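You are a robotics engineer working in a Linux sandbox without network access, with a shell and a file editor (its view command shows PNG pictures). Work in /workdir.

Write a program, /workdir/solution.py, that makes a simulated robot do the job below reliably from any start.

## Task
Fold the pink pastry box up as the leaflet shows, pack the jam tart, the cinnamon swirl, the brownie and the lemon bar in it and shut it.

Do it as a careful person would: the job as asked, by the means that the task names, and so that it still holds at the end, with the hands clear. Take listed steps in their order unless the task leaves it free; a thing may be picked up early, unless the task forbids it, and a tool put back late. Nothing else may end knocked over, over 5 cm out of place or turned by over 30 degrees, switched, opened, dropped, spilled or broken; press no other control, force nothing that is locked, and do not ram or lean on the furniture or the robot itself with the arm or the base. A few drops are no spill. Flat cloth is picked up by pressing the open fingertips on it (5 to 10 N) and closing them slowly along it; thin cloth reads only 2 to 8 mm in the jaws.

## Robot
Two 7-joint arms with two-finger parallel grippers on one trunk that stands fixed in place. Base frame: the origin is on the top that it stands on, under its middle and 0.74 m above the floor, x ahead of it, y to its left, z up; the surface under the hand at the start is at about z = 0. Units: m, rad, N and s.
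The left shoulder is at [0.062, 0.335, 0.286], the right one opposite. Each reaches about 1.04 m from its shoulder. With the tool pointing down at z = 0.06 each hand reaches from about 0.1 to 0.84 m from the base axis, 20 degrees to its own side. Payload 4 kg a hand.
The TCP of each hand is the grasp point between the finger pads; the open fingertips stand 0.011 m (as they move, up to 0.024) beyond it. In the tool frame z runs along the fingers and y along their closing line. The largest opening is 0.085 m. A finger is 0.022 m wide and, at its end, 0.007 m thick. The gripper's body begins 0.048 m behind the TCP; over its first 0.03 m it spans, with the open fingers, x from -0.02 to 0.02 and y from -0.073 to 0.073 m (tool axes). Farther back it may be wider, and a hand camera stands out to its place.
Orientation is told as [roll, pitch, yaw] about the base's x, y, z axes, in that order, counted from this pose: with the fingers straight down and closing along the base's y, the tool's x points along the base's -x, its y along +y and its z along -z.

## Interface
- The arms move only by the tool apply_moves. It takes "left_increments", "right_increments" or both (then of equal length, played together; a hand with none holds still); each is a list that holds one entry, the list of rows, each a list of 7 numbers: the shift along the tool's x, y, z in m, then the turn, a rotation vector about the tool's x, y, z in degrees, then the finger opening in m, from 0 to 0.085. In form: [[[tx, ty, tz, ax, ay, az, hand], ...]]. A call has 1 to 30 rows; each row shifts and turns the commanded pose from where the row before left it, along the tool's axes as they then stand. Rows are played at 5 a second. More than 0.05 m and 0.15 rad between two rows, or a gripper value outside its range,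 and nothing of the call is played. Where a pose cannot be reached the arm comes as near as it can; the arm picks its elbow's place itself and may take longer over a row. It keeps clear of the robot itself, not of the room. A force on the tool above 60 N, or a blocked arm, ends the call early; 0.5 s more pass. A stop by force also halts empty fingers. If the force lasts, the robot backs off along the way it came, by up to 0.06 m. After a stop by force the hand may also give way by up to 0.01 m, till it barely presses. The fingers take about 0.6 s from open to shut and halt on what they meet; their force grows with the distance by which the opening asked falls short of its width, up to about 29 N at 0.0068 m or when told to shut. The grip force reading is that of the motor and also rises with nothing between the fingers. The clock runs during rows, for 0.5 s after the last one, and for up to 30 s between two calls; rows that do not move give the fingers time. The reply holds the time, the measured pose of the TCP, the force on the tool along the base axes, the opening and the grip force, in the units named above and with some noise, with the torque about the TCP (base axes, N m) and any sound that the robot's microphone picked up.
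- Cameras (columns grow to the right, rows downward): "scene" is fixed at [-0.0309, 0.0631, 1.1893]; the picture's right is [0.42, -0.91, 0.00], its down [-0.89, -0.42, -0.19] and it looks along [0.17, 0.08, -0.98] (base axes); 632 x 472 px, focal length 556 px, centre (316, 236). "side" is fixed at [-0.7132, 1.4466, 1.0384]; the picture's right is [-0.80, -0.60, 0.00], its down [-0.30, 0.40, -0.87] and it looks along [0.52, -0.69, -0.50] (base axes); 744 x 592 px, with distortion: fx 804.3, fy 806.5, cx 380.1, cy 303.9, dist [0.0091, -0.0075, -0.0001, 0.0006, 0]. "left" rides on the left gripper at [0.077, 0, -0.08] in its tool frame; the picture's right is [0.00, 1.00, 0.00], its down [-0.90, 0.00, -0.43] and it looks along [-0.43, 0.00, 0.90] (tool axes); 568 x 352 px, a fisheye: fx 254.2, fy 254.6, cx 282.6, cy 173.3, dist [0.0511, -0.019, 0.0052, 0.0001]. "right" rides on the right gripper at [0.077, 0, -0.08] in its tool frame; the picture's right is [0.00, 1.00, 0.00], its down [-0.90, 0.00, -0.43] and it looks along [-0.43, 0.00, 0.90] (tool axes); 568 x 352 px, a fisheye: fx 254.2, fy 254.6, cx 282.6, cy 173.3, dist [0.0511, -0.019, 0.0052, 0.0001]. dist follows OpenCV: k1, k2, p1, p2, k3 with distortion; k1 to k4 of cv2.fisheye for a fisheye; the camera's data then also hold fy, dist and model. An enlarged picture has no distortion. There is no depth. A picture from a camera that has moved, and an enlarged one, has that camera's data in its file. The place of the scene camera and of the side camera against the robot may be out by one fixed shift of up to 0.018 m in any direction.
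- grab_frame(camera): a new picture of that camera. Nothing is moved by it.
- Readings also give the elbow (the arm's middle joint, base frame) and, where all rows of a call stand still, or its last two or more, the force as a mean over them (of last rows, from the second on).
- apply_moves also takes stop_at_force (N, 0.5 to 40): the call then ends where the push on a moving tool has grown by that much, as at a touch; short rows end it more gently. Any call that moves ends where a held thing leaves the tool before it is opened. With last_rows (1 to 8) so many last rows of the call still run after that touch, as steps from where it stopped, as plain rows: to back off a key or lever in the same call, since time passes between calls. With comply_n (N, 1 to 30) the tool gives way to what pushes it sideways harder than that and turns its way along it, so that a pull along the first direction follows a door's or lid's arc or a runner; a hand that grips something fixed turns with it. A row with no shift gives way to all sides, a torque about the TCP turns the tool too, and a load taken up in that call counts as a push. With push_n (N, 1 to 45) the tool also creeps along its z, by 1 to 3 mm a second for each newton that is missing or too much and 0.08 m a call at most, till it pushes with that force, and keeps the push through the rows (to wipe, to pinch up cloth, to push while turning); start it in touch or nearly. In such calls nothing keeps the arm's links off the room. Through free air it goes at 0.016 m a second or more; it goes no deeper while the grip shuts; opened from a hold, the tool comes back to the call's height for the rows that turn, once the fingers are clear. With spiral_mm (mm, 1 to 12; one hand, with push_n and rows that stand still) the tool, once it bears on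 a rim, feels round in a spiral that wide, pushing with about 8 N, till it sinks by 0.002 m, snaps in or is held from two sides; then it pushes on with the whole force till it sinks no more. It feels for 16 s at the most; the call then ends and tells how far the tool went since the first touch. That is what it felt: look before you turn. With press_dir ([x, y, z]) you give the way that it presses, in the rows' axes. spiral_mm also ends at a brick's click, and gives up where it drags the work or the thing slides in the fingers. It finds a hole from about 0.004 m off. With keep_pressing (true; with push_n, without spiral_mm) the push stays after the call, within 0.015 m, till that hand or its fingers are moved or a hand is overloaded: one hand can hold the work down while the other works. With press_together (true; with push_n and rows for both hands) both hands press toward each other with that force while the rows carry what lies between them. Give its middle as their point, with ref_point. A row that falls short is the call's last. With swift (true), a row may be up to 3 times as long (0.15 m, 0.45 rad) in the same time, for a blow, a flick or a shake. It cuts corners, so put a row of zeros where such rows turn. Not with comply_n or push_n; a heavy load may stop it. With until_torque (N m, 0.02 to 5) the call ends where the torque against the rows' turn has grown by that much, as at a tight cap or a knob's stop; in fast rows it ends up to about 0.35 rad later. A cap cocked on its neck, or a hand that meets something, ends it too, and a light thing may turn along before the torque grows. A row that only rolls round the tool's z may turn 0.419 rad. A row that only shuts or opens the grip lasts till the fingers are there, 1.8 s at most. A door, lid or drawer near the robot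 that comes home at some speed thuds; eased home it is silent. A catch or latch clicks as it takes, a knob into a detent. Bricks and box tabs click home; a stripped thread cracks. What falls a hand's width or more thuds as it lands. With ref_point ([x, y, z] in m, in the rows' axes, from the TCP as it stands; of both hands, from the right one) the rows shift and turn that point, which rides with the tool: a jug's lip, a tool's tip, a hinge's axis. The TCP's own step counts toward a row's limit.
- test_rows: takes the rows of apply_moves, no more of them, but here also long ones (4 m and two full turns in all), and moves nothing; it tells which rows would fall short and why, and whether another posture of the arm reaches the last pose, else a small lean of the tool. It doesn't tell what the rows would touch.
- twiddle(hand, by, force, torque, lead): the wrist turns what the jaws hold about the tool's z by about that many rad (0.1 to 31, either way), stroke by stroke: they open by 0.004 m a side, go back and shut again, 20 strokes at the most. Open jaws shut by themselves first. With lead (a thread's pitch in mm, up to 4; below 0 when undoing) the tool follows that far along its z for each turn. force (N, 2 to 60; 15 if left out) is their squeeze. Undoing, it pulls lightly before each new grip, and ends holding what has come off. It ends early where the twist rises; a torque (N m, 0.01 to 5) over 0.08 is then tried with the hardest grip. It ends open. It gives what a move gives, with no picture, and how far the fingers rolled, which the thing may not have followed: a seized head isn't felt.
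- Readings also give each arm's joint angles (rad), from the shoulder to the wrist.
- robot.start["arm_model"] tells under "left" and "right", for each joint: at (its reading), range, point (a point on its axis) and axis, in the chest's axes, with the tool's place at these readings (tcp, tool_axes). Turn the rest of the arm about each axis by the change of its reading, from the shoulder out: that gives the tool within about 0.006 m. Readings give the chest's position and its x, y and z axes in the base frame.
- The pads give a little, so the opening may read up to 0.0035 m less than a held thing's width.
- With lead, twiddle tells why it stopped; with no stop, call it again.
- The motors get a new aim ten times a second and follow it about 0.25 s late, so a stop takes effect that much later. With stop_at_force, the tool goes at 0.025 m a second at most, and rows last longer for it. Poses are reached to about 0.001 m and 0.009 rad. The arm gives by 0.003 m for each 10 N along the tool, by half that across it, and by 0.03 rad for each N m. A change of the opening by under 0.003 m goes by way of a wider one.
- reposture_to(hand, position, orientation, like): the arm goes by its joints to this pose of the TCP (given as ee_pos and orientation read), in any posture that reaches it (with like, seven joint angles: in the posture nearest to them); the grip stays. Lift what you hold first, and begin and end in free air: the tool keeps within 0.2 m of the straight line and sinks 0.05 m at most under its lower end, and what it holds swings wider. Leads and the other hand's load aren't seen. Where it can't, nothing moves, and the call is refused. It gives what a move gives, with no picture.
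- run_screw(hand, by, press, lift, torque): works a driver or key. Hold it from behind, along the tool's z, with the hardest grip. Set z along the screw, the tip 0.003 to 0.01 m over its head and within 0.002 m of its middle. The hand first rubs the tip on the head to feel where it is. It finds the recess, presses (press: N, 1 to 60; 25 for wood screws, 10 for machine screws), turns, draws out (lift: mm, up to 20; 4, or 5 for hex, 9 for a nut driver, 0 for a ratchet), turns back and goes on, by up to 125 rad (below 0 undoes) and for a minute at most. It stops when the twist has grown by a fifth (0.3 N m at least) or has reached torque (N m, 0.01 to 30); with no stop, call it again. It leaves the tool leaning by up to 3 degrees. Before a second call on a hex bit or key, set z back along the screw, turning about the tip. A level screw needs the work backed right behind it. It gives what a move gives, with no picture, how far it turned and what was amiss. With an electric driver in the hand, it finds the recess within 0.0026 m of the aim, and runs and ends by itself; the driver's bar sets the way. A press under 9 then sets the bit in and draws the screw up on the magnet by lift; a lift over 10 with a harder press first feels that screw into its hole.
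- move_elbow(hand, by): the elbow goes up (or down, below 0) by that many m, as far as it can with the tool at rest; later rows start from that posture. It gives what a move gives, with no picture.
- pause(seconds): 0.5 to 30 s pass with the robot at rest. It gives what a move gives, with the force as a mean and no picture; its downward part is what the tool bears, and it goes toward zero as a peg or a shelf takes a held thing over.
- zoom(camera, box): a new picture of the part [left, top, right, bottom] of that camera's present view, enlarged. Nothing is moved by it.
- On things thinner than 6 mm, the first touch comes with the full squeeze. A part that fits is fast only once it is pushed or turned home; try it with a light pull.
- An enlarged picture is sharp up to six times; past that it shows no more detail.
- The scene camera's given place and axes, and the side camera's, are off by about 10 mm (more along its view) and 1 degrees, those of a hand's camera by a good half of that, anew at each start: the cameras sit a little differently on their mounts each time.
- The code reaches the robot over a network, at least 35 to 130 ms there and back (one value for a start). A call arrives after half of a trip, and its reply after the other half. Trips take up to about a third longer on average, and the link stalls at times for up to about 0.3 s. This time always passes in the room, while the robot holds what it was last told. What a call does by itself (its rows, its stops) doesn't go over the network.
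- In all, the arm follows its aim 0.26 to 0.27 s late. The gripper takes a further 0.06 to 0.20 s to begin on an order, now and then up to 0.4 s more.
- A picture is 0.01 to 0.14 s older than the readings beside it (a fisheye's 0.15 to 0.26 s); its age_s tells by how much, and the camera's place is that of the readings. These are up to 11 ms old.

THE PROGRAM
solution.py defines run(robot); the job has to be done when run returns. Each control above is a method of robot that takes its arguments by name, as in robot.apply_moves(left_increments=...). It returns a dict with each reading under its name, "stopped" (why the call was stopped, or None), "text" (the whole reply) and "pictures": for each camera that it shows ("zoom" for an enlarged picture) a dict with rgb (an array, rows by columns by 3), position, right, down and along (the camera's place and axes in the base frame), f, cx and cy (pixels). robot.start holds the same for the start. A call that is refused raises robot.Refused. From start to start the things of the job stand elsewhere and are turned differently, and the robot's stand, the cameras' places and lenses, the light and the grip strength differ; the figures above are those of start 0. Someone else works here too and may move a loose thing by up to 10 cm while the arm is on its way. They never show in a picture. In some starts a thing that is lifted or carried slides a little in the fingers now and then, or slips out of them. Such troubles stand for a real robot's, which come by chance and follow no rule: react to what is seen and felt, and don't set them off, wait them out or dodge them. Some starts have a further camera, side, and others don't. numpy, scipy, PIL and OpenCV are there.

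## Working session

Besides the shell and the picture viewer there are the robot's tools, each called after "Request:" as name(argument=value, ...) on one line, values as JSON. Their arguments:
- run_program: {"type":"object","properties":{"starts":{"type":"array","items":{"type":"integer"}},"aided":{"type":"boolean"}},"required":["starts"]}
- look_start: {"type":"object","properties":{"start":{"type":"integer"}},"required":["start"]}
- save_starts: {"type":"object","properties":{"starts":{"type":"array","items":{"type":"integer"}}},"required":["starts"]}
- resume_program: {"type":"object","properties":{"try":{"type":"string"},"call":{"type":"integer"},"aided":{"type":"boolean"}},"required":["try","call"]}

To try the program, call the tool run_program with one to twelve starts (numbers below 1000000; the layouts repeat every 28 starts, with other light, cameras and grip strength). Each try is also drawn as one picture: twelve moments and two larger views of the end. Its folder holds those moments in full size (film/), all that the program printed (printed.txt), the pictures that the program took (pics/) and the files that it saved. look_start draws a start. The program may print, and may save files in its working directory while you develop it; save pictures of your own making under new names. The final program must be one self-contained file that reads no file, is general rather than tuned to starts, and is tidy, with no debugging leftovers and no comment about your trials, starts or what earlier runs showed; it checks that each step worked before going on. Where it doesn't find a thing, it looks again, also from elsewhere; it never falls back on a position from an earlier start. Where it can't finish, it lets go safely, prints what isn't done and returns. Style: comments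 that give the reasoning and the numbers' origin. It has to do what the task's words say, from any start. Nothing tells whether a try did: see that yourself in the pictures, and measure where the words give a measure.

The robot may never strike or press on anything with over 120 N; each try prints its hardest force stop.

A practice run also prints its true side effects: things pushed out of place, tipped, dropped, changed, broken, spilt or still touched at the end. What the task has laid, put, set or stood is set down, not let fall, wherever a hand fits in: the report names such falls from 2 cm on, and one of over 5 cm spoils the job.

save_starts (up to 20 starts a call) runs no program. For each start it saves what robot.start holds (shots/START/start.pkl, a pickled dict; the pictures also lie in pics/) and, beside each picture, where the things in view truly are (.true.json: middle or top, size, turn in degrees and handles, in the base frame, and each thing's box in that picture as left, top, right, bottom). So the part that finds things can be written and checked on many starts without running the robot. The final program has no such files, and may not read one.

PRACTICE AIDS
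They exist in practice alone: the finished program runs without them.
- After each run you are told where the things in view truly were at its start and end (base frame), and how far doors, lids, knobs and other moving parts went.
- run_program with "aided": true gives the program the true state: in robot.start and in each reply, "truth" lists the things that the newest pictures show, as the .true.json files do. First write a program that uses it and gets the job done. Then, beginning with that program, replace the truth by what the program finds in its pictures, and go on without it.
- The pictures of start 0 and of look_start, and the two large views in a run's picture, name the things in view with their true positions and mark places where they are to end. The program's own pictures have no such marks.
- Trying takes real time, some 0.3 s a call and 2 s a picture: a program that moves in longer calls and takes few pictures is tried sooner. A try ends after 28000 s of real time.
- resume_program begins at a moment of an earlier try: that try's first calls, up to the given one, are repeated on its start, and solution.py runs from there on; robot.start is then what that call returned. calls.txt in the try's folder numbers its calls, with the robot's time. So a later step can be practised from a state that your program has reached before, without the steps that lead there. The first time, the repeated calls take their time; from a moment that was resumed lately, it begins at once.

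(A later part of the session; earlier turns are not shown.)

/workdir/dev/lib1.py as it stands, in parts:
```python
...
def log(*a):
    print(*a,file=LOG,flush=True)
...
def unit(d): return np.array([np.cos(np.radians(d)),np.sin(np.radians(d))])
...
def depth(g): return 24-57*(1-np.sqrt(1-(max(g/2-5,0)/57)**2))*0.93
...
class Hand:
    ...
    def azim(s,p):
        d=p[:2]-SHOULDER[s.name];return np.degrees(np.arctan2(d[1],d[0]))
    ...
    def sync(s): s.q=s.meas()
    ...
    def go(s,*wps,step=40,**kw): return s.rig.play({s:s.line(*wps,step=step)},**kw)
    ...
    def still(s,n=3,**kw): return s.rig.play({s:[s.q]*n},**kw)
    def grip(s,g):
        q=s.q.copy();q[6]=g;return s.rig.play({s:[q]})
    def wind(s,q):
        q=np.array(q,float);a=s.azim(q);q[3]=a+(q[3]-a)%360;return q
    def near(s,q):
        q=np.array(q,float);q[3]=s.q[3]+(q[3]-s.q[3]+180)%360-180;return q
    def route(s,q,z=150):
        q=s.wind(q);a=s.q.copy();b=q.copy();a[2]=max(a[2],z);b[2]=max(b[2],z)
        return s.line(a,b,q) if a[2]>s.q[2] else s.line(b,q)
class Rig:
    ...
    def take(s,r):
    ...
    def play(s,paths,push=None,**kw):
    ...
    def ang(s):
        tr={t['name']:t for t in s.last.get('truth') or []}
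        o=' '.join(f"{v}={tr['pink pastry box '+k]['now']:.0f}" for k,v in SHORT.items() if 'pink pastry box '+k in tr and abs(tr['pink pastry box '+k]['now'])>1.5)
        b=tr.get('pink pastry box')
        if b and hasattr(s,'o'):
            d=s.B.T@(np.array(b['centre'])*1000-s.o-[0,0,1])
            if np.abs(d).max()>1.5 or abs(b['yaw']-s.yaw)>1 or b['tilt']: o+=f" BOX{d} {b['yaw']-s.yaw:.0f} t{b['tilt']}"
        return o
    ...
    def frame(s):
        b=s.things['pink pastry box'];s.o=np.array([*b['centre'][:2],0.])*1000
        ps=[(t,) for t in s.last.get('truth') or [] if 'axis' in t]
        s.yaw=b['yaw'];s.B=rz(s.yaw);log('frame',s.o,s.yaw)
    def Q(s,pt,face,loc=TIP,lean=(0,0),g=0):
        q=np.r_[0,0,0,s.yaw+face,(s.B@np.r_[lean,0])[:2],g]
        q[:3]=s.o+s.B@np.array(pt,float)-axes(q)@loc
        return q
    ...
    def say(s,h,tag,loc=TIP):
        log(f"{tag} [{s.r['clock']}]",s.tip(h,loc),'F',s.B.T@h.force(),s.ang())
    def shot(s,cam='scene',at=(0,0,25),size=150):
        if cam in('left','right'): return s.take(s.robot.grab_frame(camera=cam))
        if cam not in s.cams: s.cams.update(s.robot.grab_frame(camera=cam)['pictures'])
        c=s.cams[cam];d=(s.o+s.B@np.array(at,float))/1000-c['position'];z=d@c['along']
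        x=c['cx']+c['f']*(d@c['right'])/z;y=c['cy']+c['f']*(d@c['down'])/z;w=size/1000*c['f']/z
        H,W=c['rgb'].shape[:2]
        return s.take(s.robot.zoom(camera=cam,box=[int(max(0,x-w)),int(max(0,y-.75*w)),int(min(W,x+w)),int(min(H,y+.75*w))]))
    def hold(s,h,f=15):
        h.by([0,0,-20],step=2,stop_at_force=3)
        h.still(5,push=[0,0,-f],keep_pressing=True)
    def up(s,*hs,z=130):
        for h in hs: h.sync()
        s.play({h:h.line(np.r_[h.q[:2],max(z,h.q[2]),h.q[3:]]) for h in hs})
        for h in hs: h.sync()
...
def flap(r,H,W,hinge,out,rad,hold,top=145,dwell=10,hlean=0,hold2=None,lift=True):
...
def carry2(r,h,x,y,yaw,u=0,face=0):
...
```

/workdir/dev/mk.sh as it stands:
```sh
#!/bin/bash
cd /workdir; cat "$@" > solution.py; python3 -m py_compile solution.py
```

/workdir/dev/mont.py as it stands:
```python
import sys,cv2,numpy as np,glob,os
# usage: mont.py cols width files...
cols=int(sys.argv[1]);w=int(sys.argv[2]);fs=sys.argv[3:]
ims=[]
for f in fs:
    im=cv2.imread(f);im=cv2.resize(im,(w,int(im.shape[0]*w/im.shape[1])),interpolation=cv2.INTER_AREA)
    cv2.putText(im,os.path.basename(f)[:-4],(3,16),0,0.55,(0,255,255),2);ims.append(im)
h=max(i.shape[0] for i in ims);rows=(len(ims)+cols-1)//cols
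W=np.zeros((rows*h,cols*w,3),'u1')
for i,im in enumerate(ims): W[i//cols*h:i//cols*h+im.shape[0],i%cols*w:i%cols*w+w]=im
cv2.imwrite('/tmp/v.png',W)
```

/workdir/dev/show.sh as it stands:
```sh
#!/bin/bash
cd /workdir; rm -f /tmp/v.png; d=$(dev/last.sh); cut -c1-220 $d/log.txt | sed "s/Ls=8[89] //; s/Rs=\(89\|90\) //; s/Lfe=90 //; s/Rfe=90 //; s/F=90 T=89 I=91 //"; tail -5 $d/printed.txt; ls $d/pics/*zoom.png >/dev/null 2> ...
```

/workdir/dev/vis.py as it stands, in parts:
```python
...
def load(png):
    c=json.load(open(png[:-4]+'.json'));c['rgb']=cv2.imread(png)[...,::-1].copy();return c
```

View /tmp/v.png

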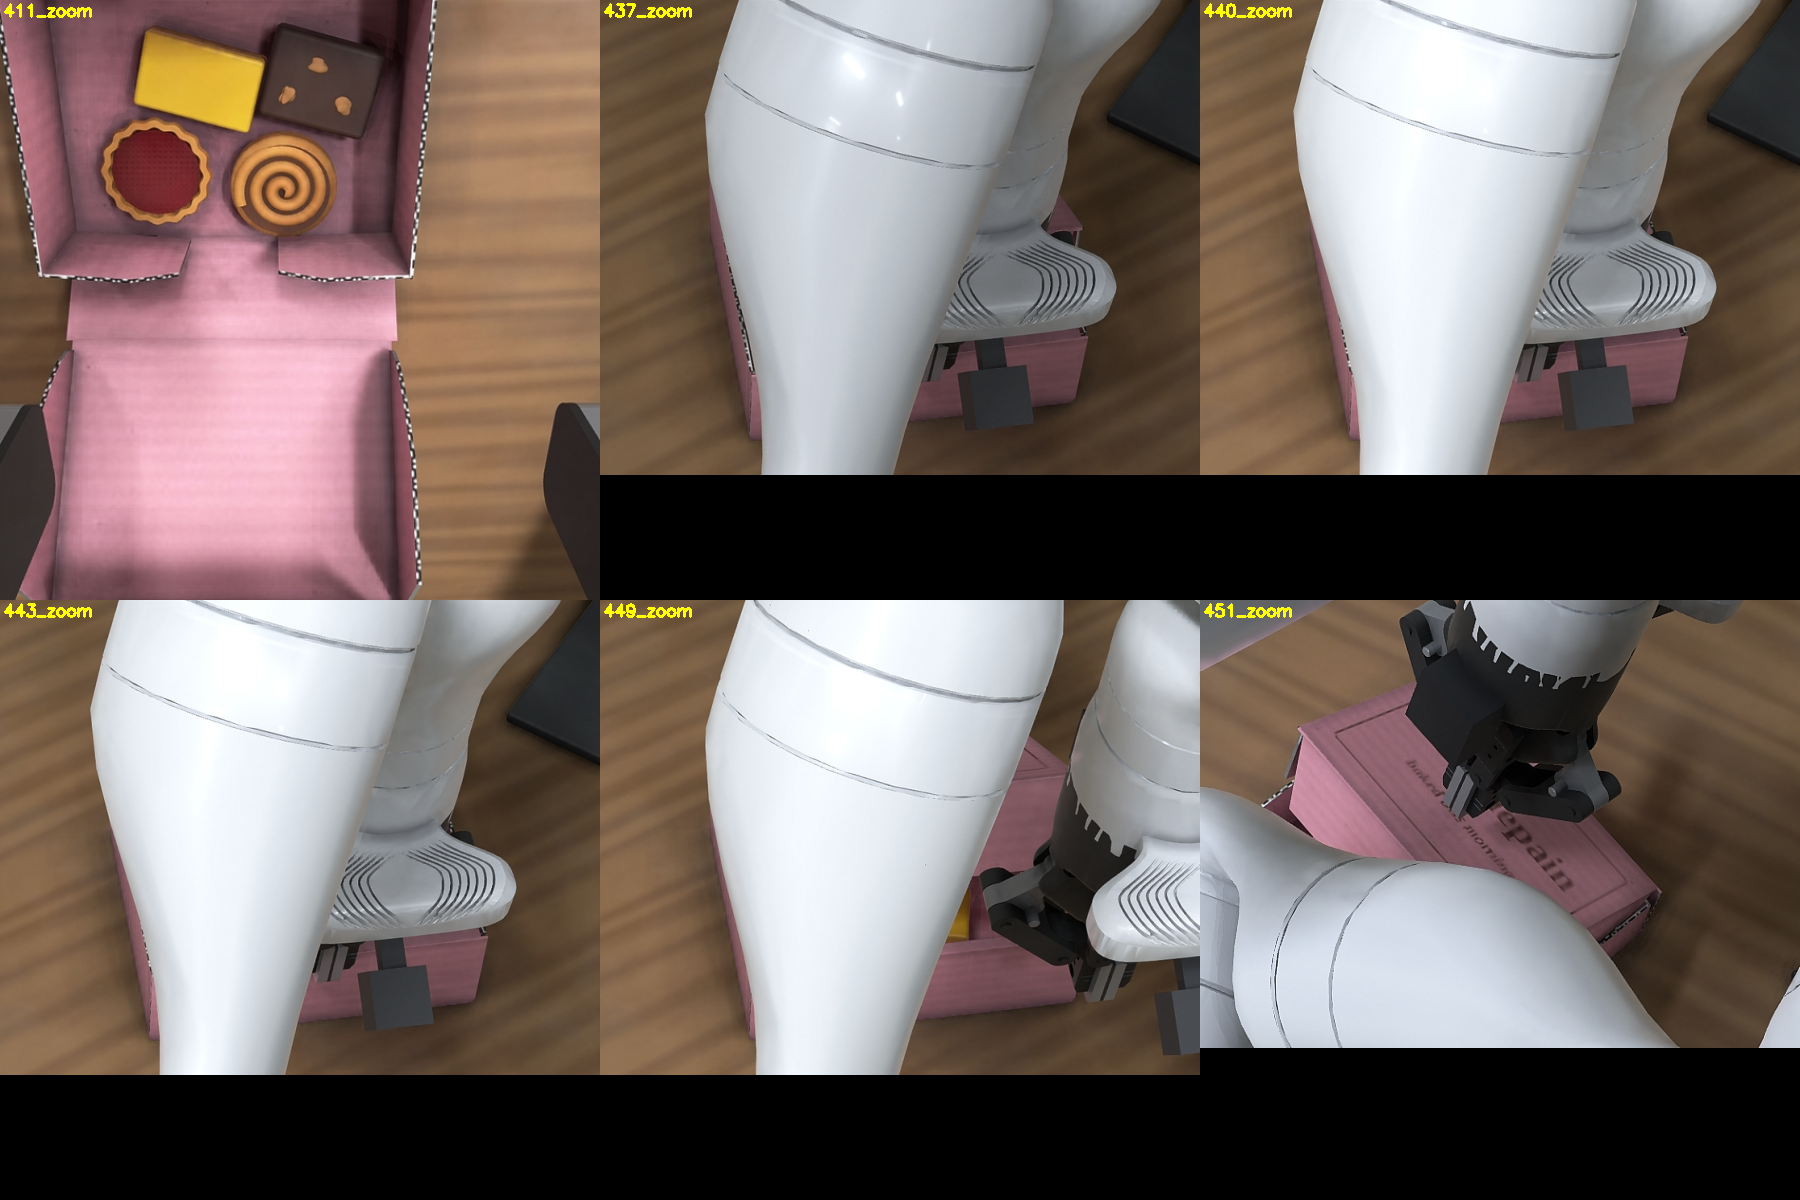

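```bash
cd /workdir; python3 dev/mont.py 4 480 runs/003_start6/pics/*zoom.png; python3 -c "
import json
for t in json.load(open('shots/4/pics/000_scene.true.json'))['things']:
    print(t)
" | cut -c1-400
```

```text
{'name': 'pink pastry box', 'centre': [0.197, 0.054, 0.001], 'size': [0.162, 0.134, 0.002], 'yaw': -91.0, 'tilt': 0, 'foot_top_z': [0.0, 0.002], 'box': [258, 234, 350, 318]}
{'name': 'jam tart', 'centre': [0.215, -0.234, 0.017], 'size': [0.051, 0.051, 0.018], 'yaw': -68.0, 'tilt': 0, 'foot_top_z': [0.008, 0.026], 'box': [417, 309, 442, 334]}
{'name': 'pink pastry box inside', 'top': [0.198, 0.054, 0.002], 'size': [0.136, 0.101], 'yaw': -91.0}
{'name': 'cinnamon swirl', 'centre': [0.25, -0.31, 0.017], 'size': [0.05, 0.05, 0.018], 'yaw': -28.0, 'tilt': 0, 'foot_top_z': [0.008, 0.027], 'box': [455, 310, 480, 334]}
{'name': 'brownie', 'centre': [0.302, -0.2, 0.017], 'size': [0.05, 0.04, 0.018], 'yaw': -60.0, 'tilt': 0, 'foot_top_z': [0.008, 0.026], 'box': [416, 269, 442, 289]}
{'name': 'lemon bar', 'centre': [0.336, -0.276, 0.017], 'size': [0.054, 0.034, 0.018], 'yaw': -148.0, 'tilt': 0, 'foot_top_z': [0.008, 0.026], 'box': [456, 267, 478, 294]}
{'name': 'pink pastry box right lid wing', 'centre': [0.384, -0.047, 0.001], 'handles': [[0.397, -0.065, 0.001]], 'moves': 'turns', 'axis': [-1.0, 0.01, 0.0], 'pivot': [0.381, -0.026, 0.001], 'now': 0.0, 'shut_open': [90.0, 0.0], 'box': [359, 201, 395, 242]}
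{'name': 'pink pastry box right back ear', 'centre': [0.289, -0.055, 0.001], 'handles': [[0.311, -0.051, 0.001]], 'moves': 'turns', 'axis': [-0.01, -1.0, 0.0], 'pivot': [0.26, -0.055, 0.001], 'now': 0.0, 'shut_open': [90.0, 0.0], 'box': [350, 243, 378, 275]}
{'name': 'pink pastry box lid', 'centre': [0.382, 0.051, 0.001], 'moves': 'turns', 'axis': [-0.01, -1.0, 0.0], 'pivot': [0.318, 0.052, 0.001], 'now': 0.0, 'shut_open': [90.0, 0.0], 'box': [297, 169, 379, 243]}
{'name': 'pink pastry box back wall', 'centre': [0.291, 0.053, 0.001], 'moves': 'turns', 'axis': [-0.01, -1.0, 0.0], 'pivot': [0.264, 0.053, 0.001], 'now': -0.0, 'shut_open': [90.0, 0.0], 'box': [285, 214, 360, 264]}
{'name': 'pink pastry box lid flap', 'centre': [0.468, 0.05, 0.001], 'handles': [[0.484, 0.05, 0.001]], 'moves': 'turns', 'axis': [-0.01, -1.0, 0.0], 'pivot': [0.445, 0.051, 0.001], 'now': 0.0, 'shut_open': [90.0, 0.0], 'box': [323, 156, 383, 195]}
{'name': 'pink pastry box right side', 'centre': [0.196, -0.054, 0.001], 'moves': 'turns', 'axis': [-1.0, 0.01, 0.0], 'pivot': [0.196, -0.027, 0.001], 'now': -0.0, 'shut_open': [90.0, 0.0], 'box': [324, 265, 371, 328]}
{'name': 'pink pastry box left lid wing', 'centre': [0.386, 0.15, 0.001], 'handles': [[0.4, 0.168, 0.001]], 'moves': 'turns', 'axis': [1.0, -0.01, 0.0], 'pivot': [0.383, 0.129, 0.001], 'now': 0.0, 'shut_open': [90.0, 0.0], 'box': [290, 169, 320, 212]}
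{'name': 'serving slate', 'centre': [0.275, -0.254, 0.004], 'size': [0.17, 0.19, 0.008], 'yaw': -68.0, 'tilt': 0, 'foot_top_z': [0.0, 0.008], 'box': [407, 258, 487, 348]}
{'name': 'pink pastry box left back ear', 'centre': [0.292, 0.16, 0.001], 'handles': [[0.314, 0.149, 0.001]], 'moves': 'turns', 'axis': [-0.01, -1.0, 0.0], 'pivot': [0.263, 0.161, 0.001], 'now': 0.0, 'shut_open': [90.0, 0.0], 'box': [264, 205, 295, 234]}
{'name': 'pink pastry box right front ear', 'centre': [0.102, -0.053, 0.001], 'handles': [[0.079, -0.048, 0.001]], 'moves': 'turns', 'axis': [0.01, 1.0, 0.0], 'pivot': [0.131, -0.054, 0.001], 'now': -0.0, 'shut_open': [90.0, 0.0], 'box': [313, 317, 346, 351]}
```

View /tmp/v.png

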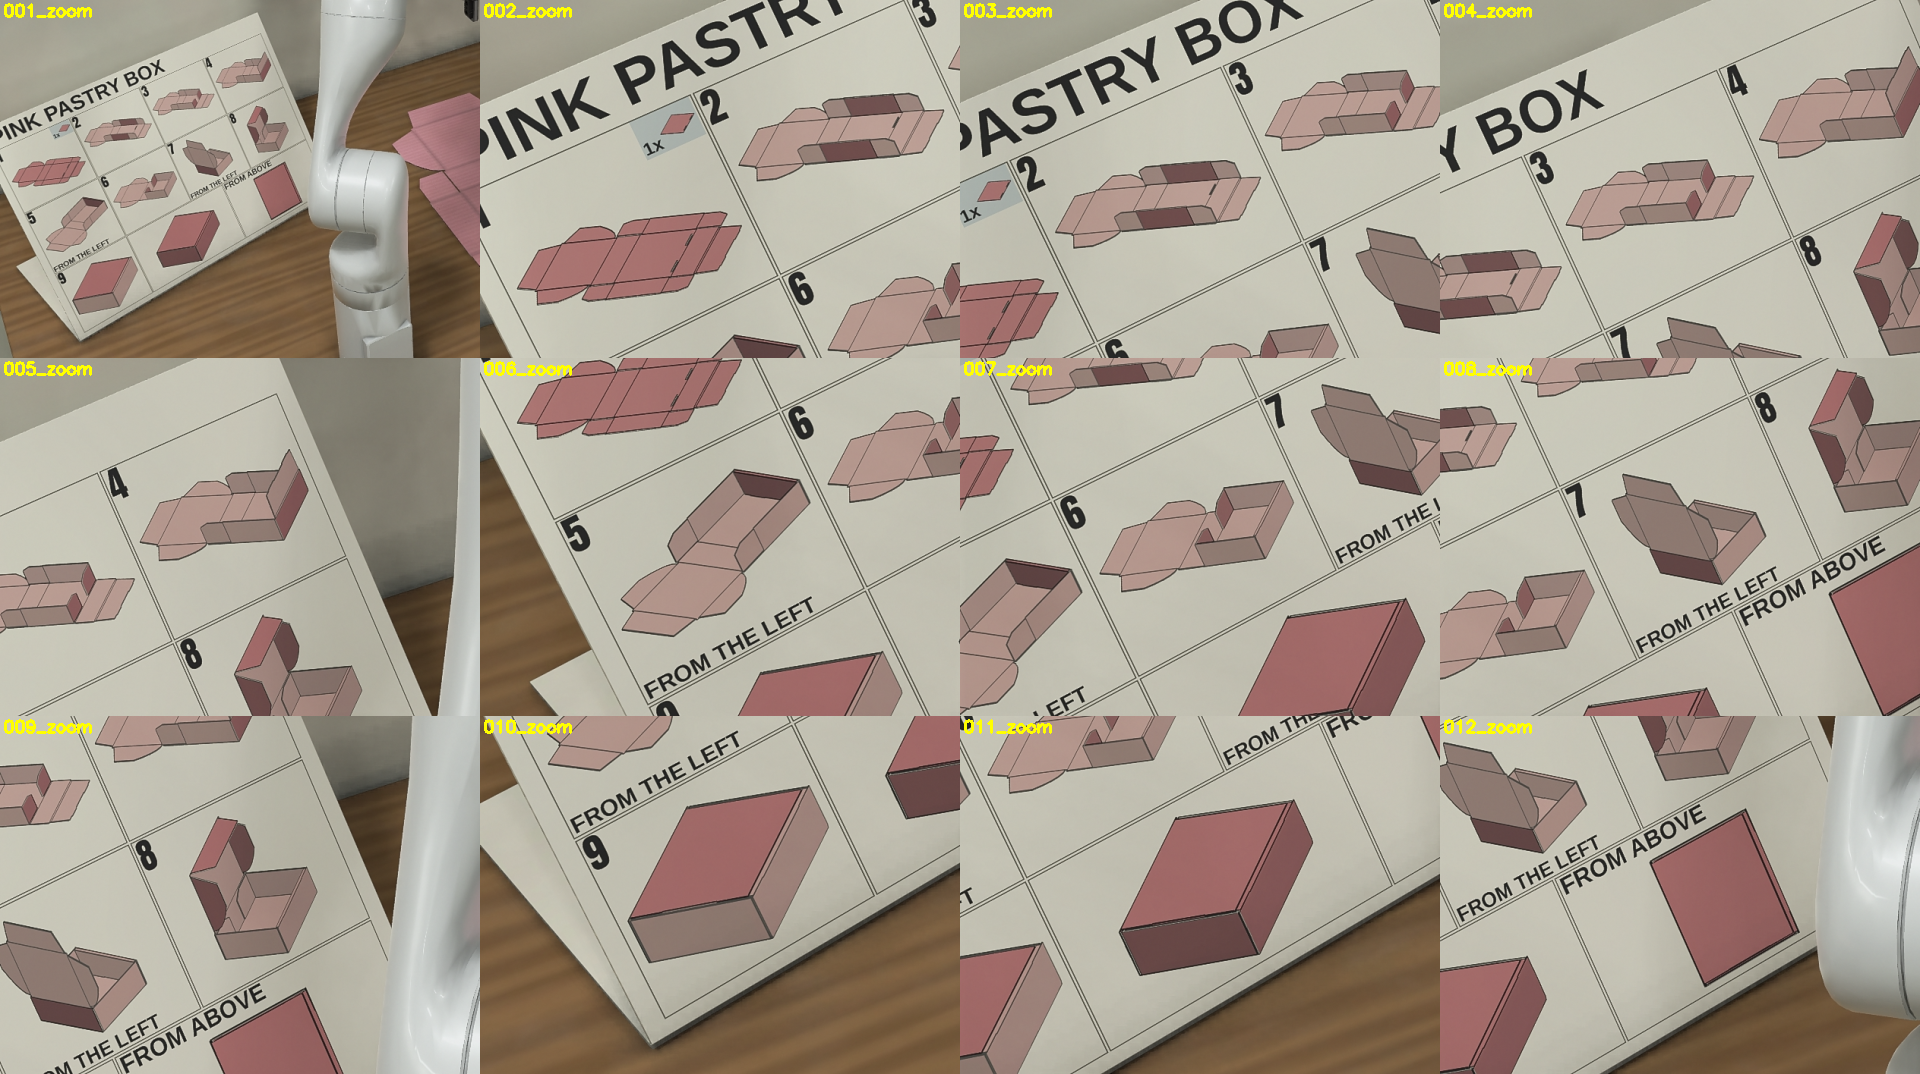

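```bash
cd /workdir; cat dev/e12.py dev/e13.py; for d in 025 026 027; do echo == $d; cut -c1-160 runs/${d}_start4/log.txt | sed "s/Ls=8[89] //; s/Rs=\(89\|90\) //; s/Lfe=90 //; s/Rfe=90 //; s/F=90 T=89 I=91 //" | head -70; wc -l runs/${d}_start4/calls.txt; done
```

```text
def run(robot):
    r=Rig(robot);r.frame();L,R=r.L,r.R
    log(r.ang(),L.q,R.q)
    r.up(L,R);R.go(R.q+[0,-150,50,0,0,0,0]);park(r,R);park(r,L)
    H,W=L,R
    r.play({H:H.route(r.Q((-25,165,25),50))});H.sync();H.go(H.near(r.Q((-25,165,8),50)));r.hold(H)
    T=lambda v,z:W.near(r.Q((20,v,z),-90,LE))
    r.play({W:W.route(T(301,20))});W.sync();W.go(T(301,5));r.lift_edge(W,90,46)
    W.sync();W.go(T(300,39),step=15);W.sync();W.go(T(300,5),step=15);r.say(W,'rel',LE)
    W.go(T(288,5),T(275,15),T(250,22),step=8);r.say(W,'up',LE);r.take(robot.pause(seconds=3));W.go(T(295,22));r.say(W,'rel',LE);r.up(W,H)
    r.play({H:H.route(r.Q((-20,-32,25),70))});H.sync();H.go(H.near(r.Q((-20,-32,8),70)));r.hold(H)
    G=lambda v,z,g:W.wind(r.Q((0,v,z),180,(0,0,0),g=g))
    W.go(G(260,110,60));W.sync();W.go(G(260,24,60));W.go(G(256,30,40),G(249,42,12),step=3);W.go(G(248.5,44,0));W.grip(0);r.say(W,'pinch',(0,0,0));log(r.r['right_gripper_width'])
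    o=r.V(0,1,0);z=np.array([0,0,1.]);rad=181
    def arc(a,b,f):
        A=np.radians(np.linspace(a,b,7))
        pts=[W.q+np.r_[rad*(o*(np.cos(t)-np.cos(A[0]))+z*(np.sin(t)-np.sin(A[0]))),0,0,0,0] for t in A[1:]];m=A.mean()
        r.play({W:pts},push=f*(o*np.cos(m)+z*np.sin(m)));r.say(W,'  arc',(0,0,0))
    for a in range(0,90,15): arc(a,a+15,3)
    r.take(robot.pause(seconds=3));r.shot('side',(0,50,70),200)
    for a in range(90,0,-15): arc(a,a-15,3)
    W.sync();W.grip(40);r.say(W,'open',(0,0,0));r.up(W);r.say(W,'up');r.up(H);r.say(W,'up');park(r,R);park(r,L)
    r.shot('side',(0,50,70),200);r.shot('scene',(0,50,70),200);r.say(R,'end')
def run(robot):
    r=Rig(robot);r.frame();L,R=r.L,r.R
    log(r.ang(),L.q,R.q);r.up(L,R);park(r,R)
    r.frame();flap(r,R,L,(-77.6,200),180,45.4,(52,170),152,6);park(r,L)
    r.frame();flap(r,L,R,(0,248),90,46,(0,140),178,8,hlean=14,lift=False)
    r.say(R,'flap');r.frame()
    H,W=L,R
    r.play({H:H.route(r.Q((-20,-32,25),70))});H.sync();H.go(H.near(r.Q((-20,-32,8),70)));r.hold(H)
    T=lambda v,z,l=0:W.near(r.Q((0,v,z),-90,LE,lean=(0,l)))
    r.play({W:W.route(T(254,70))});W.sync();W.go(T(254,8));W.go(T(243,8),step=3);r.say(W,'in',LE)
    for B,Ld,s,l in[(16,10,30,0),(20,18,27,0),(28,24,24,0),(40,28,22,0),(55,28,24,5),(70,22,35,10),(82,15,55,15)]:
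        e=np.array([67,0])+unit(B)*54+unit(B+Ld)*127-unit(90-l)*s
        W.go(T(*e,l),step=8);r.say(W,f'{B} {Ld}',LE)
    W.go(T(62,80,18),step=8);r.say(W,'end',LE)
    r.take(robot.pause(seconds=6));r.shot('side',(0,50,70),200)
    W.go(T(120,90,15),T(170,95,5),T(220,105),step=15);r.say(W,'rel',LE)
    r.up(H,W,z=220);park(r,L);park(r,R)
    r.shot('side',(0,50,70),200);r.shot('scene',(0,50,70),200);r.say(R,'end')
== 025
frame [243.  69.   0.] -95.0
T=89 I=91 Lbe=88 B=16 Fl=40 [332.3 298.2 331.8 270.3   0.3  -0.1   0. ] [ 331.4 -297.2  334.    90.    -0.4    0.3    0. ]
edge [551.2] [123.6 199.   -0. ] F [ 0.2  0.  -0.2] I=91 Lbe=87 Rbe=85 B=14 Fl=40 BOX[-0.2  2.  16. ] 0 t14
  arc [554.5] [122.4 199.4  11.4] F [ 5.1 -0.1 -0.7] I=91 Lbe=87 Rbe=85 B=14 Rw=14 Fl=40 BOX[-0.2  2.  16. ] 0 t14
  arc [557.1] [116.  199.5  26.2] F [ 4.5 -0.1  1.2] I=91 Lbe=87 Rbe=85 B=14 Rw=33 Fl=40 BOX[-0.2  2.  16. ] 0 t14
  arc [559.7] [104.1 199.2  38.6] F [ 4.  -1.9  3.4] T=89 I=91 Lbe=87 Rbe=84 B=14 Rw=55 Fl=40 BOX[-0.2  2.  16. ] 0 t14
rel [561.8] [128.5 199.7   4.2] F [0.3 0.3 0.5] I=91 Lbe=87 Rbe=84 B=14 Rw=23 Fl=40 BOX[-0.2  2.  16. ] 0 t14
fold [565.2] [ 49.5 199.7  16. ] F [ 1.7 -0.1  1.3] T=89 I=91 Lbe=87 Rbe=84 B=14 Rw=153 Fl=40 BOX[-0.2  2.  16. ] 0 t14
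rel [573.3] [ 96.9 199.5  32.7] F [-0.3 -0.  -0.8] T=89 I=91 Lbe=87 Rbe=84 B=14 Rw=90 Fl=40 BOX[-0.2  2.  16. ] 0 t14
frame [243.  69.   0.] -95.0
edge [595.0] [-108.8  200.5    4.9] F [0.2 0.4 0.5] T=89 I=91 Lbe=87 Rbe=84 B=14 Rw=90 Fl=40 BOX[-0.2  2.  16. ] 0 t14
  arc [598.4] [-83.8 201.1  16.7] F [0.7 0.7 0.5] T=89 I=91 Lbe=87 Rbe=84 B=14 Rw=90 Fl=40 BOX[-0.2  2.  16. ] 0 t14
  arc [600.9] [-58.5 200.5  21.7] F [-1.  -0.1 -0.7] T=89 I=91 Lbe=87 Rbe=84 B=14 Rw=90 Fl=40 BOX[-0.2  2.  16. ] 0 t14
  arc [603.5] [-32.5 200.7  18.7] F [-0.9 -0.9  0.9] T=89 I=91 Lbe=87 Rbe=84 B=14 Rw=90 Fl=40 BOX[-0.2  2.  16. ] 0 t14
rel [606.6] [-128.1  199.2    4.6] F [ 0.3 -0.3 -0.2] T=89 I=91 Lbe=87 Rbe=84 B=14 Rw=90 Fl=40 BOX[-0.2  2.  16. ] 0 t14
fold [610.0] [-49.2 199.7  16.9] F [-0.9  0.1 -0.1] T=89 I=91 Lbe=87 Rbe=84 B=14 Rw=90 Fl=40 BOX[-0.2  2.  16. ] 0 t14
rel [618.1] [-96.7 198.9  33.1] F [-0.4 -0.5  1.3] T=89 I=91 Lbe=87 Rbe=84 B=14 Rw=90 Fl=40 BOX[-0.2  2.  16. ] 0 t14
frame [243.  69.   0.] -95.0
fold [646.7] [  2.  214.4   6.6] F [ 1.3 -0.6  5.6] T=89 I=91 Lbe=87 Rbe=84 B=13 Rw=90 Fl=172 BOX[-0.2  2.  15. ] 0 t13
rel [656.8] [  2.4 268.2  35.1] F [-0.1  0.1  0.2] T=89 I=91 Lbe=87 Rbe=84 B=13 Rw=90 Fl=103 BOX[-0.2  2.  15. ] 0 t13
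flap [658.1] [  2.1 280.  107.7] F [-0.4 -0.2  0.1] T=89 I=91 Lbe=87 Rbe=84 B=14 Rw=90 Fl=103
frame [243.  69.   0.] -95.0
   TXT the right forearm leant on something, up to 118 N
   TXT hardest press of base, trunk or arm so far: 80 N
   TXT stops so far: 1
   TXT stopped in row 5 (right hand): the arm was blocked (forearm on something outside); the commanded pose is now the measured one
   TXT the right forearm leant on something, up to 60 N
   TXT hardest press of base, trunk or arm so far: 80 N
   TXT stops so far: 2
   TXT stopped in row 2 (right hand): the arm was blocked (forearm on something outside); the commanded pose is now the measured one
   TXT the right forearm leant on something, up to 66 N
   TXT hardest press of base, trunk or arm so far: 80 N
   TXT stops so far: 3
   TXT stopped in row 6 (right hand): the arm was blocked (forearm on something outside); the commanded pose is now the measured one
in [668.8] [ -3.  250.9 115.7] F [-0.5  3.   2.7] Lbe=87 Rbe=84 B=14 Rw=90 Fl=103
   TXT the right forearm leant on something, up to 43 N
   TXT hardest press of base, trunk or arm so far: 80 N
   TXT stops so far: 4
   TXT stopped in row 3 (right hand): the arm was blocked; the commanded pose is now the measured one
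15 [669.8] [ -2.8 247.  109.5] F [ 0.9 -3.6 -1. ] Lbe=87 Rbe=84 B=14 Rw=90 Fl=103
   TXT the right forearm leant on something, up to 21 N
   TXT hardest press of base, trunk or arm so far: 80 N
   TXT stops so far: 4
30 [671.6] [  0.7 198.1  75.8] F [-0.6 -0.5 -0.2] Lbe=87 Rbe=84 Rw=90 Fl=104
   TXT hardest press of base, trunk or arm so far: 80 N
   TXT stops so far: 4
45 [672.9] [  1.5 172.5 106.2] F [-0.4 -0.1 -0.6] Lbe=87 Rbe=84 B=9 Rw=90 Fl=103
   TXT hardest press of base, trunk or arm so far: 80 N
   TXT stops so far: 4
60 [674.3] [ -0.2 139.4 126.4] F [-0.3 -0.2  0.4] Lbe=87 Rbe=84 B=9 Rw=90 Fl=103
   TXT hardest press of base, trunk or arm so far: 80 N
   TXT stops so far: 4
75 [675.7] [  0.3 101.8 130.4] F [-0.8  0.  -0.6] Lbe=87 Rbe=84 B=9 Rw=90 Fl=103
   TXT hardest press of base, trunk or arm so far: 80 N
   TXT stops so far: 4
88 [677.0] [  0.   69.9 120.3] F [ 0.4 -0.6 -0.1] Lbe=87 Rbe=84 B=9 Rw=90 Fl=103
   TXT hardest press of base, trunk or arm so far: 80 N
   TXT stops so far: 4
   TXT the right forearm leant on something, up to 38 N
   TXT hardest press of base, trunk or arm so far: 80 N
   TXT stops so far: 5
   TXT stopped in row 12 (right hand): the arm was blocked (forearm on something outside); the commanded pose is now the measured one
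rel [688.8] [  1.8 207.8 104.9] F [-0.2  0.8  0.2] Lbe=87 Rbe=84 B=9 Rw=90 Fl=103
   TXT the right forearm leant on something, up to 49 N
   TXT hardest press of base, trunk or arm so far: 80 N
   TXT stops so far: 6
   TXT stopped in row 2 (right hand): the arm was blocked; the commanded pose is now the measured one
   TXT the right forearm leant on something, up to 8 N
   TXT hardest press of base, trunk or arm so far: 80 N
   TXT stops so far: 6
293 runs/025_start4/calls.txt
== 026
frame [243.  69.   0.] -95.0
T=89 Lbe=87 Rbe=84 B=15 Rw=90 Fl=40 [437.  106.6 125.9 265.1  -0.1   0.4   0. ] [431.6 -57.1 128.7  85.2   0.1  -0.1   0. ]
frame [243.  69.   0.] -95.0
false stop [-129.8  201.3    3. ] [-0.6  0.   1. ] 
false stop [-130.6  201.4    1.2] [-0.7 -0.5  1.5] 
edge [597.2] [-125.1  201.4    1.4] F [-0.8  0.3 -0.5] I=91 Lbe=87 Rbe=84 B=14 Rw=90 Fl=40 BOX[-0.2  2.  16. ] 0 t14
  arc [600.6] [-123.6  201.4   12.3] F [-4.1 -0.3 -1.3] I=91 Lbe=87 Rbe=84 B=14 Lw=15 Rw=90 Fl=40 BOX[-0.2  2.  16. ] 0 t14
  arc [603.2] [-116.7  201.6   27.7] F [-5.  -1.2  1.4] I=91 Lbe=87 Rbe=84 B=14 Lw=35 Rw=90 Fl=40 BOX[-0.2  2.  16. ] 0 t14
  arc [605.7] [-104.5  201.7   39.5] F [-3.2 -0.7  3.3] I=91 Lbe=87 Rbe=84 B=14 Lw=56 Rw=90 Fl=40 BOX[-0.2  2.  16. ] 0 t14
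rel [607.9] [-129.8  200.8    5.5] F [ 0.2  0.4 -0.1] I=91 Lbe=87 Rbe=84 B=14 Lw=24 Rw=90 Fl=40 BOX[-0.2  2.  16. ] 0 t14
fold [611.3] [-50.3 200.1  17. ] F [-1.2  0.3  1.5] I=91 Lbe=87 Rbe=84 B=14 Lw=152 Rw=90 Fl=40 BOX[-0.2  2.  16. ] 0 t14
rel [619.4] [-97.9 200.8  32.9] F [-1.   0.4 -0.6] I=91 Lbe=87 Rbe=84 B=14 Lw=88 Rw=90 Fl=40 BOX[-0.3  3.  16. ] 0 t14
frame [243.  70.   0.] -95.0
fold [647.8] [ -0.4 216.3   6.2] F [-0.7 -0.1  4. ] I=91 Lbe=87 Rbe=84 B=13 Lw=88 Rw=90 Fl=172 BOX[ 0.8  2.1 15. ] 0 t13
rel [658.0] [  0.5 269.6  33.7] F [ 0.4 -0.2 -0.7] I=91 Lbe=87 Rbe=84 B=13 Lw=88 Rw=90 Fl=103 BOX[ 0.8  2.1 15. ] 0 t13
flap [659.1] [ -0.2 280.7 108.4] F [-0.4  0.7  0.5] T=89 Lbe=87 Rbe=84 B=14 Lw=88 Rw=90 Fl=103
frame [243.  69.   0.] -95.0
in [669.1] [ -1.5 243.9   8.2] F [-0.4  1.9  0.3] Lbe=87 Lw=88 Rw=90 Fl=103
16 10 [670.7] [ -1.1 232.3  39.9] F [-1.7  3.   1.8] Lbe=87 Lw=88 Rw=90 Fl=103
20 18 [672.3] [ -1.9 216.2  69.3] F [-0.5  0.5  0.5] Lbe=87 Lid=2 Lw=88 Rw=90 Fl=103
28 24 [674.0] [ -1.7 191.8 100.7] F [0.2 0.4 0. ] Lbe=87 Lid=3 Lw=88 Rw=90 Fl=103
40 28 [675.8] [ -1.6 154.4 129.5] F [-0.   0.4  1.2] Lbe=88 Lid=5 Lw=88 Rw=90 Fl=103
55 28 [677.6] [ -2.3 110.9 145.9] F [-0.4  0.7 -1.1] Lbe=88 Lid=7 Lw=88 Rw=90 Fl=103
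70 22 [679.1] [ -2.7  73.9 142.5] F [-0.4  1.   0.2] Lbe=89 B=83 Lid=7 Lw=88 Rw=90 Fl=103
82 15 [680.7] [ -2.9  54.  131.4] F [ 2.1 13.3 10.5] Lbe=90 B=90 Lid=9 Lw=88 Rw=90 Fl=99
end [682.7] [-2.3 62.8 80.1] F [0.6 3.5 2.2] Lbe=91 Rbe=90 B=90 Lid=7 Lw=88 Fl=104 BOX[ 0.2 -2.   0. ] 0 t0
rel [692.3] [ -2.6 217.7 104. ] F [-0.3  0.4  0.5] Lbe=88 B=41 Lw=88 Fl=104
end [705.6] [362.3 119.6 307. ] F [-0.5  0.3  0. ] T=89 Lbe=88 B=41 Lw=88 Rw=90 Fl=104
299 runs/026_start4/calls.txt
== 027
frame [243.  69.   0.] -95.0
T=89 Lbe=88 B=41 Lw=89 Rw=90 Fl=104 [332.  300.7 330.2 270.1   0.1   0.2   0. ] [ 330.3 -302.8  329.2   90.    -0.1   -0.4    0. ]
brownie 0.0399 8.6
weight [ 0.1  0.1 -0.4] ['left_mean force', 'right_mean force']
down [724.2] [-42.  -12.9  11.6] F [ 0.1 -0.7  0.6] Lbe=88 Rbe=86 B=41 Lw=89
open [725.1] [-42.  -12.9  11.5] F [ 0.4  0.3 -0.1] Lbe=88 Rbe=86 B=41 Lw=89
[-42.1 -12.7  11. ] -14.0 0
lemon bar 0.033 3.1
weight [ 0.3 -0.  -0.5] ['left_mean force', 'right_mean force']
down [741.5] [ 13.9 -13.8   9.8] F [ 0.3 -0.6  0.5] Lbe=88 Rbe=86 B=41
open [742.5] [ 13.9 -13.8   9.7] F [ 0.2 -0.1  0.1] Lbe=88 Rbe=86 B=41 BOX[ 0.2 -2.   0. ] -1 t0
[ 13.3 -14.9  11. ] -16.0 0
   TXT right hand out of reach, approached as far as the arm can: row 25 (row 25: joint 4 at its end (1 is at the shoulder); short by 0.033 m and 0.0 rad)
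   TXT right hand out of reach, approached as far as the arm can: row 1 (row 1: joint 4, 7 at its end (1 is at the shoulder); short by 0.009 m and 0.0 rad)
cinnamon swirl 0.0471 0.0
weight [ 0.2 -0.  -0. ] ['left_mean force', 'right_mean force']
down [763.9] [-25.   33.7   8.6] F [ 0.3  0.7 -0.8] Lbe=88 Rbe=86 B=41 BOX[ 0.2 -2.   0. ] -1 t0
open [764.9] [-25.   33.6   8.6] F [-0.   0.1  0.1] Lbe=88 Rbe=86 B=41
[376.9  40.   17. ] 67.0 0
   TXT right hand out of reach, approached as far as the arm can: row 9 (row 9: joint 4 at its end (1 is at the shoulder); short by 0.012 m and 0.035 rad)
   TXT right hand out of reach, approached as far as the arm can: row 1 (row 1: joint 4 at its end (1 is at the shoulder); short by 0.012 m and 0.0 rad)
jam tart 0.048 0.0
weight [ 0.1  0.1 -0. ] ['left_mean force', 'right_mean force']
down [781.7] [32.5 30.6  8. ] F [ 0.2 -0.1  0.3] Lbe=88 Rbe=86 B=41
open [782.7] [32.6 30.7  7.9] F [0. 0. 0.] Lbe=88 Rbe=86 B=41 BOX[-0.8 -2.1  0. ] 0 t0
[304.3  -1.5  17. ] 27.0 0
(185, 110) [793.0] [  0.8 185.2 109.2] F [ 0.6  0.5 -0.4] T=89 Lbe=88 Rbe=87 B=48 Lw=89 Rw=90 Fl=104 BOX[-0.8 -2.1  0. ] -1 t0
(150, 135) [794.8] [  0.8 149.3 134.4] F [ 0.8 -0.  -0.5] T=89 Lbe=88 Rbe=88 B=61 Lid=2 Lw=89 Rw=90 Fl=104 BOX[-0.8 -2.1  0. ] -1 t0
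(110, 150) [796.6] [  1.1 111.1 149.7] F [ 0.9 -0.   1. ] T=89 Lbe=89 Rbe=89 B=73 Lid=4 Lw=89 Rw=90 Fl=104 BOX[-0.8 -2.1  0. ] -1 t0
(75, 155) [798.1] [  0.3  75.2 153.5] F [-0.3  0.6  0.6] T=89 Lbe=89 Rbe=89 B=84 Lid=5 Lw=89 Rw=90 Fl=104 BOX[-0.8 -2.1  0. ] -1 t0
105 [800.5] [  1.1  43.3 145.7] F [ 0.1  1.  -0.9] T=89 Lbe=90 Rbe=90 B=90 Lid=7 Lw=89 Rw=90 Fl=104 BOX[ -0.9 -13.1   0. ] -1 t0
120 [802.5] [  0.9  20.1 136.8] F [ 0.3 -0.7  0.2] T=89 Lbe=90 Rbe=90 B=90 Lid=9 Lw=89 Rw=90 Fl=104 BOX[ -2.  -34.3   0. ] -3 t0
135 [804.4] [ -0.1   0.3 120.6] F [ 0.  -0.4  0.6] T=89 Lbe=90 Rbe=90 B=90 Lid=6 Lw=89 Rw=90 Fl=103 BOX[ -3.7 -60.6   0. ] -4 t0
150 [806.4] [ -0.2 -15.3 101.5] F [-0.2  0.6  1.1] T=89 Lbe=90 Rbe=90 B=90 Lid=6 Lw=89 Rw=90 Fl=103 BOX[ -5.2 -78.7   0. ] -4 t0
160 [808.1] [  0.8 -21.5  85.9] F [ 0.   0.  -0.4] T=89 Lbe=90 Rbe=90 B=90 Lid=6 Lw=89 Rw=90 Fl=103 BOX[ -5.3 -88.8   0. ] -5 t0
168 [809.5] [  0.3 -25.1  73.1] F [-0.5 -0.4 -0.1] T=89 Lbe=90 Rbe=90 B=90 Lid=6 Lw=89 Rw=90 Fl=103 BOX[ -5.1 -90.8   0. ] -5 t0
174 [810.7] [ -0.8 -27.3  64.3] F [0.4 0.4 2.3] T=89 Lbe=90 Rbe=90 B=88 Lid=6 Lw=89 Rw=90 Fl=138 BOX[ -1.4 -98.5   0. ] 0 t0
180 [811.9] [  0.1 -27.2  57.4] F [0.9 0.8 9.3] T=89 Lbe=90 Rbe=90 B=88 Lid=7 Lw=89 Rw=90 Fl=152 BOX[ -1.4 -98.5   0. ] 0 t0
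up [821.4] [  0.9 -16.4 131.1] F [-0.2  0.1  0.7] T=89 Lbe=89 Rbe=89 B=80 Lid=5 Lw=89 Rw=90 Fl=104 BOX[  -1.6 -119.6    0. ] 1 t0
up [829.3] [358.4 119.6 307. ] F [ 0.2 -0.7  0.7] Lbe=88 Rbe=86 B=37 Lw=89 Rw=89 Fl=103 BOX[  -1.6 -119.6    0. ] 1 t0
371 runs/027_start4/calls.txt
```

```bash
cd /workdir; awk '$2>615 && $2<640' runs/026_start4/calls.txt; cat > dev/e16.py <<'E'
def run(robot):
    r=Rig(robot);r.frame();L,R=r.L,r.R
    log(r.ang(),L.q,R.q)
    r.frame();flap(r,L,R,(0,248),90,46,(0,140),118,5,hlean=14,lift=False)
    r.say(R,'flap');r.frame()
    H,W=L,R
    r.play({H:H.route(r.Q((-20,-32,25),70))});H.sync();H.go(H.near(r.Q((-20,-32,8),70)));r.hold(H)
    T=lambda v,z,l=0:W.near(r.Q((0,v,z),-90,LE,lean=(0,l)))
    r.play({W:W.route(T(254,70))});W.sync();W.go(T(254,8));W.go(T(243,8),step=3);r.say(W,'in',LE)
    for B,Ld,s,l in[(16,10,30,0),(20,18,27,0),(28,24,24,0),(40,28,22,0),(55,28,24,5),(70,18,35,10)]:
        e=np.array([67,0])+unit(B)*54+unit(B+Ld)*127-unit(90-l)*s
        W.go(T(*e,l),step=8);r.say(W,f'{B} {Ld}',LE)
    r.take(robot.pause(seconds=3))
    W.go(T(120,110,10),T(170,95,5),T(220,105),step=15);r.say(W,'rel',LE)
    r.up(H,W,z=220);r.frame()
    R.go(R.wind([400,-520,250,90,0,0,0]));W=L
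    for n,w,(u,v,a) in(('brownie',40,(-43,-12,75)),('lemon bar',34,(15,-15,75)),('cinnamon swirl',50,(-25,34,10)),('jam tart',51,(34,29,133))):
        t=r.things[n];c=np.array(t['centre'])*1000
        dst=W.wind(r.Q((u,v,10.5),a+90,(0,0,depth(w)),g=w-4))
        if not 60<(dst[3]-W.azim(dst))%360<300: dst=W.wind(r.Q((u,v,10.5),a-90,(0,0,depth(w)),g=w-4))
        q=W.wind([c[0],c[1],16.8+depth(w),68+90 if w>45 else t['yaw'],0,0,w+22])
        if not 60<(q[3]-W.azim(q))%360<300: q[3]+=180;q=W.wind(q)
        b=q.copy();b[2]=75;r.play({W:W.route(b,z=200)});W.sync();W.go(q,step=15)
        W.grip(w-4);W.still(3);log(n,r.r['left_gripper_width'],r.r['left_gripper_force'])
        b=W.q.copy();b[2]=110;W.go(b)
        b=dst.copy();b[2]=110;W.go(b);b[2]=dst[2]+30;W.go(b);W.sync();W.q[6]=w-4
        b[2]=dst[2]+3;W.go(b,step=10);b[2]=dst[2]-2;W.go(b,step=2,stop_at_force=2)
        W.grip(w+5);r.up(W,z=110)
        t=r.things[n];log(r.B.T@(np.array(t['centre'])*1000-r.o),t['yaw']-r.yaw,t['tilt'])
    r.frame();carry2(r,L,290,40,-115,face=0)
    H,W=R,L
    L.go(L.wind([400,150,230,170,0,0,0]))
    log('SHUT',r.r['clock'])
    shut(r,H,W)
def shut(r,H,W):
    robot=r.robot
    P=lambda v,z,l=-12:H.near(r.Q((0,v,z),90,LE,lean=(0,l)))
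    r.play({H:H.route(P(-62,75))});H.sync();H.go(P(-62,62));r.hold(H,12);r.say(H,'H',LE)
    T=lambda v,z,l=0:W.near(r.Q((0,v,z),-90,LE,lean=(0,l)))
    A=lambda L,rad:T(*(np.array([67,55.5])+unit(90+L)*rad+unit(L)*.85),14)
    r.play({W:W.route(T(215,150),z=220)});W.sync();W.go(T(215,95))
    for p in[(185,110),(150,125),(110,135,5),(75,140,10)]: W.go(T(*p),step=8);r.say(W,f'{p}',LE)
    for L in(15,30,38): W.go(A(L,90),step=4);r.say(W,f'{L}',LE)
    H.sync();H.go(P(-64,62),P(-105,66));r.say(W,'H off',LE)
    for L,rad in((45,90),(52,85),(58,70),(62,50)): W.go(A(L,rad),step=4);r.say(W,f'{L}',LE)
    H.sync()
    for v,z in((-85,66),(-75,62),(-65,59),(-57,58)): H.go(P(v,z),step=3);r.say(H,'push',LE)
    for L in(66,70,74,78,82): W.go(A(L,50),step=2);r.say(W,f'{L}',LE)
    H.go(P(-75,62),P(-120,90));r.say(W,'H off',LE)
    W.go(A(86,60),step=3);W.go(A(95,60),step=2,stop_at_force=8);r.say(W,'shut',LE)
    r.take(robot.pause(seconds=4));r.up(W,z=160);r.say(W,'up');r.take(robot.pause(seconds=8));r.say(W,'up')
    W.go(W.q+[0,120,100,0,0,0,0]);H.go(H.q+[0,-200,100,0,0,0,0])
    r.shot('side',(0,0,50),150);r.shot('scene',(0,0,50),150)
E
dev/mk.sh dev/lib1.py dev/e16.py
```

```text
258 617.8 s pause
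259 619.4 s apply_moves
260 620.5 s apply_moves
261 622.9 s apply_moves
262 625.9 s apply_moves
263 632.5 s apply_moves
264 634.4 s apply_moves
265 635.6 s apply_moves
266 637.0 s apply_moves
267 638.5 s apply_moves
```

Request:
resume_program(try="026_start4", call=261, aided=true)

```text
start 4: the program ran to its end; ended at 841 s after 120 calls; force stops 0; side effects: none; picture: runs/029_start4/film.png
truly, at the start (base frame, m): pink pastry box middle [0.197, 0.054, 0.001], turned -91.0 degrees; jam tart middle [0.215, -0.234, 0.017], turned -68.0 degrees; pink pastry box inside top [0.198, 0.054, 0.002], turned -91.0 degrees; cinnamon swirl middle [0.25, -0.31, 0.017], turned -28.0 degrees; brownie middle [0.302, -0.2, 0.017], turned -60.0 degrees; lemon bar middle [0.336, -0.276, 0.017], turned -148.0 degrees; pink pastry box right lid wing middle [0.384, -0.047, 0.001], turned to 0.0 degrees (shut 90.0, open 0.0); pink pastry box right back ear middle [0.289, -0.055, 0.001], turned to 0.0 degrees (shut 90.0, open 0.0); pink pastry box lid middle [0.382, 0.051, 0.001], turned to 0.0 degrees (shut 90.0, open 0.0); pink pastry box back wall middle [0.291, 0.053, 0.001], turned to -0.0 degrees (shut 90.0, open 0.0); pink pastry box lid flap middle [0.468, 0.05, 0.001], turned to 0.0 degrees (shut 90.0, open 0.0); pink pastry box right side middle [0.196, -0.054, 0.001], turned to -0.0 degrees (shut 90.0, open 0.0); pink pastry box left lid wing middle [0.386, 0.15, 0.001], turned to 0.0 degrees (shut 90.0, open 0.0); serving slate middle [0.275, -0.254, 0.004], turned -68.0 degrees; pink pastry box left back ear middle [0.292, 0.16, 0.001], turned to 0.0 degrees (shut 90.0, open 0.0); pink pastry box right front ear middle [0.102, -0.053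, 0.001], turned to -0.0 degrees (shut 90.0, open 0.0)
truly, at the end (base frame, m): pink pastry box middle [0.286, 0.041, 0.001], turned -115.0 degrees; jam tart middle [0.249, -0.002, 0.011], turned -150.0 degrees; pink pastry box inside top [0.287, 0.04, 0.002], turned -115.0 degrees; cinnamon swirl middle [0.305, 0.056, 0.011], turned -14.0 degrees; brownie middle [0.281, 0.098, 0.011], turned -136.0 degrees; lemon bar middle [0.254, 0.044, 0.011], turned 20.0 degrees; pink pastry box lid flap middle [0.352, 0.01, 0.15], turned to 67.8 degrees (shut 90.0, open 0.0); pink pastry box left lid wing middle [0.395, 0.072, 0.083], turned to 96.4 degrees (shut 90.0, open 0.0); pink pastry box right lid wing middle [0.33, -0.066, 0.083], turned to 89.6 degrees (shut 90.0, open 0.0); pink pastry box right side middle [0.251, -0.033, 0.028], turned to 89.0 degrees (shut 90.0, open 0.0); pink pastry box right front ear middle [0.205, 0.021, 0.028], turned to 89.6 degrees (shut 90.0, open 0.0); pink pastry box right back ear middle [0.287, -0.042, 0.028], turned to 165.9 degrees (shut 90.0, open 0.0); pink pastry box left side middle [0.32, 0.115, 0.028], turned to 89.0 degrees (shut 90.0, open 0.0); pink pastry box wall top middle [0.227, 0.069, 0.055], turned to 86.6 degrees (shut 90.0, open 0.0); pink pastry box lid middle [0.382, -0.004, 0.083], turned to 79.0 degrees (shut 90.0, open 0.0); pink pastry box left back ear middle [0.35, 0.082, 0.028], turned to 144.8 degrees (shut 90.0, open 0.0)
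truly, parts that move: pink pastry box right lid wing turns from 90 (shut) to 0 (open) degrees: 0 at the start, 0 to 147.1 on the way, 89.6 at the end; pink pastry box right back ear turns from 90 (shut) to 0 (open) degrees: 0 at the start, 0 to 172 on the way, 165.9 at the end; pink pastry box lid turns from 90 (shut) to 0 (open) degrees: 0 at the start, -1.7 to 127.4 on the way, 79 at the end; pink pastry box back wall turns from 90 (shut) to 0 (open) degrees: -0 at the start, -0 to 36.4 on the way, 36.4 at the end; pink pastry box lid flap turns from 90 (shut) to 0 (open) degrees: 0 at the start, 0 to 117 on the way, 67.8 at the end; pink pastry box right side turns from 90 (shut) to 0 (open) degrees: -0 at the start, -0 to 89.3 on the way, 89 at the end; pink pastry box left lid wing turns from 90 (shut) to 0 (open) degrees: 0 at the start, 0 to 161.5 on the way, 96.4 at the end; pink pastry box left back ear turns from 90 (shut) to 0 (open) degrees: 0 at the start, 0 to 172 on the way, 144.8 at the end
```

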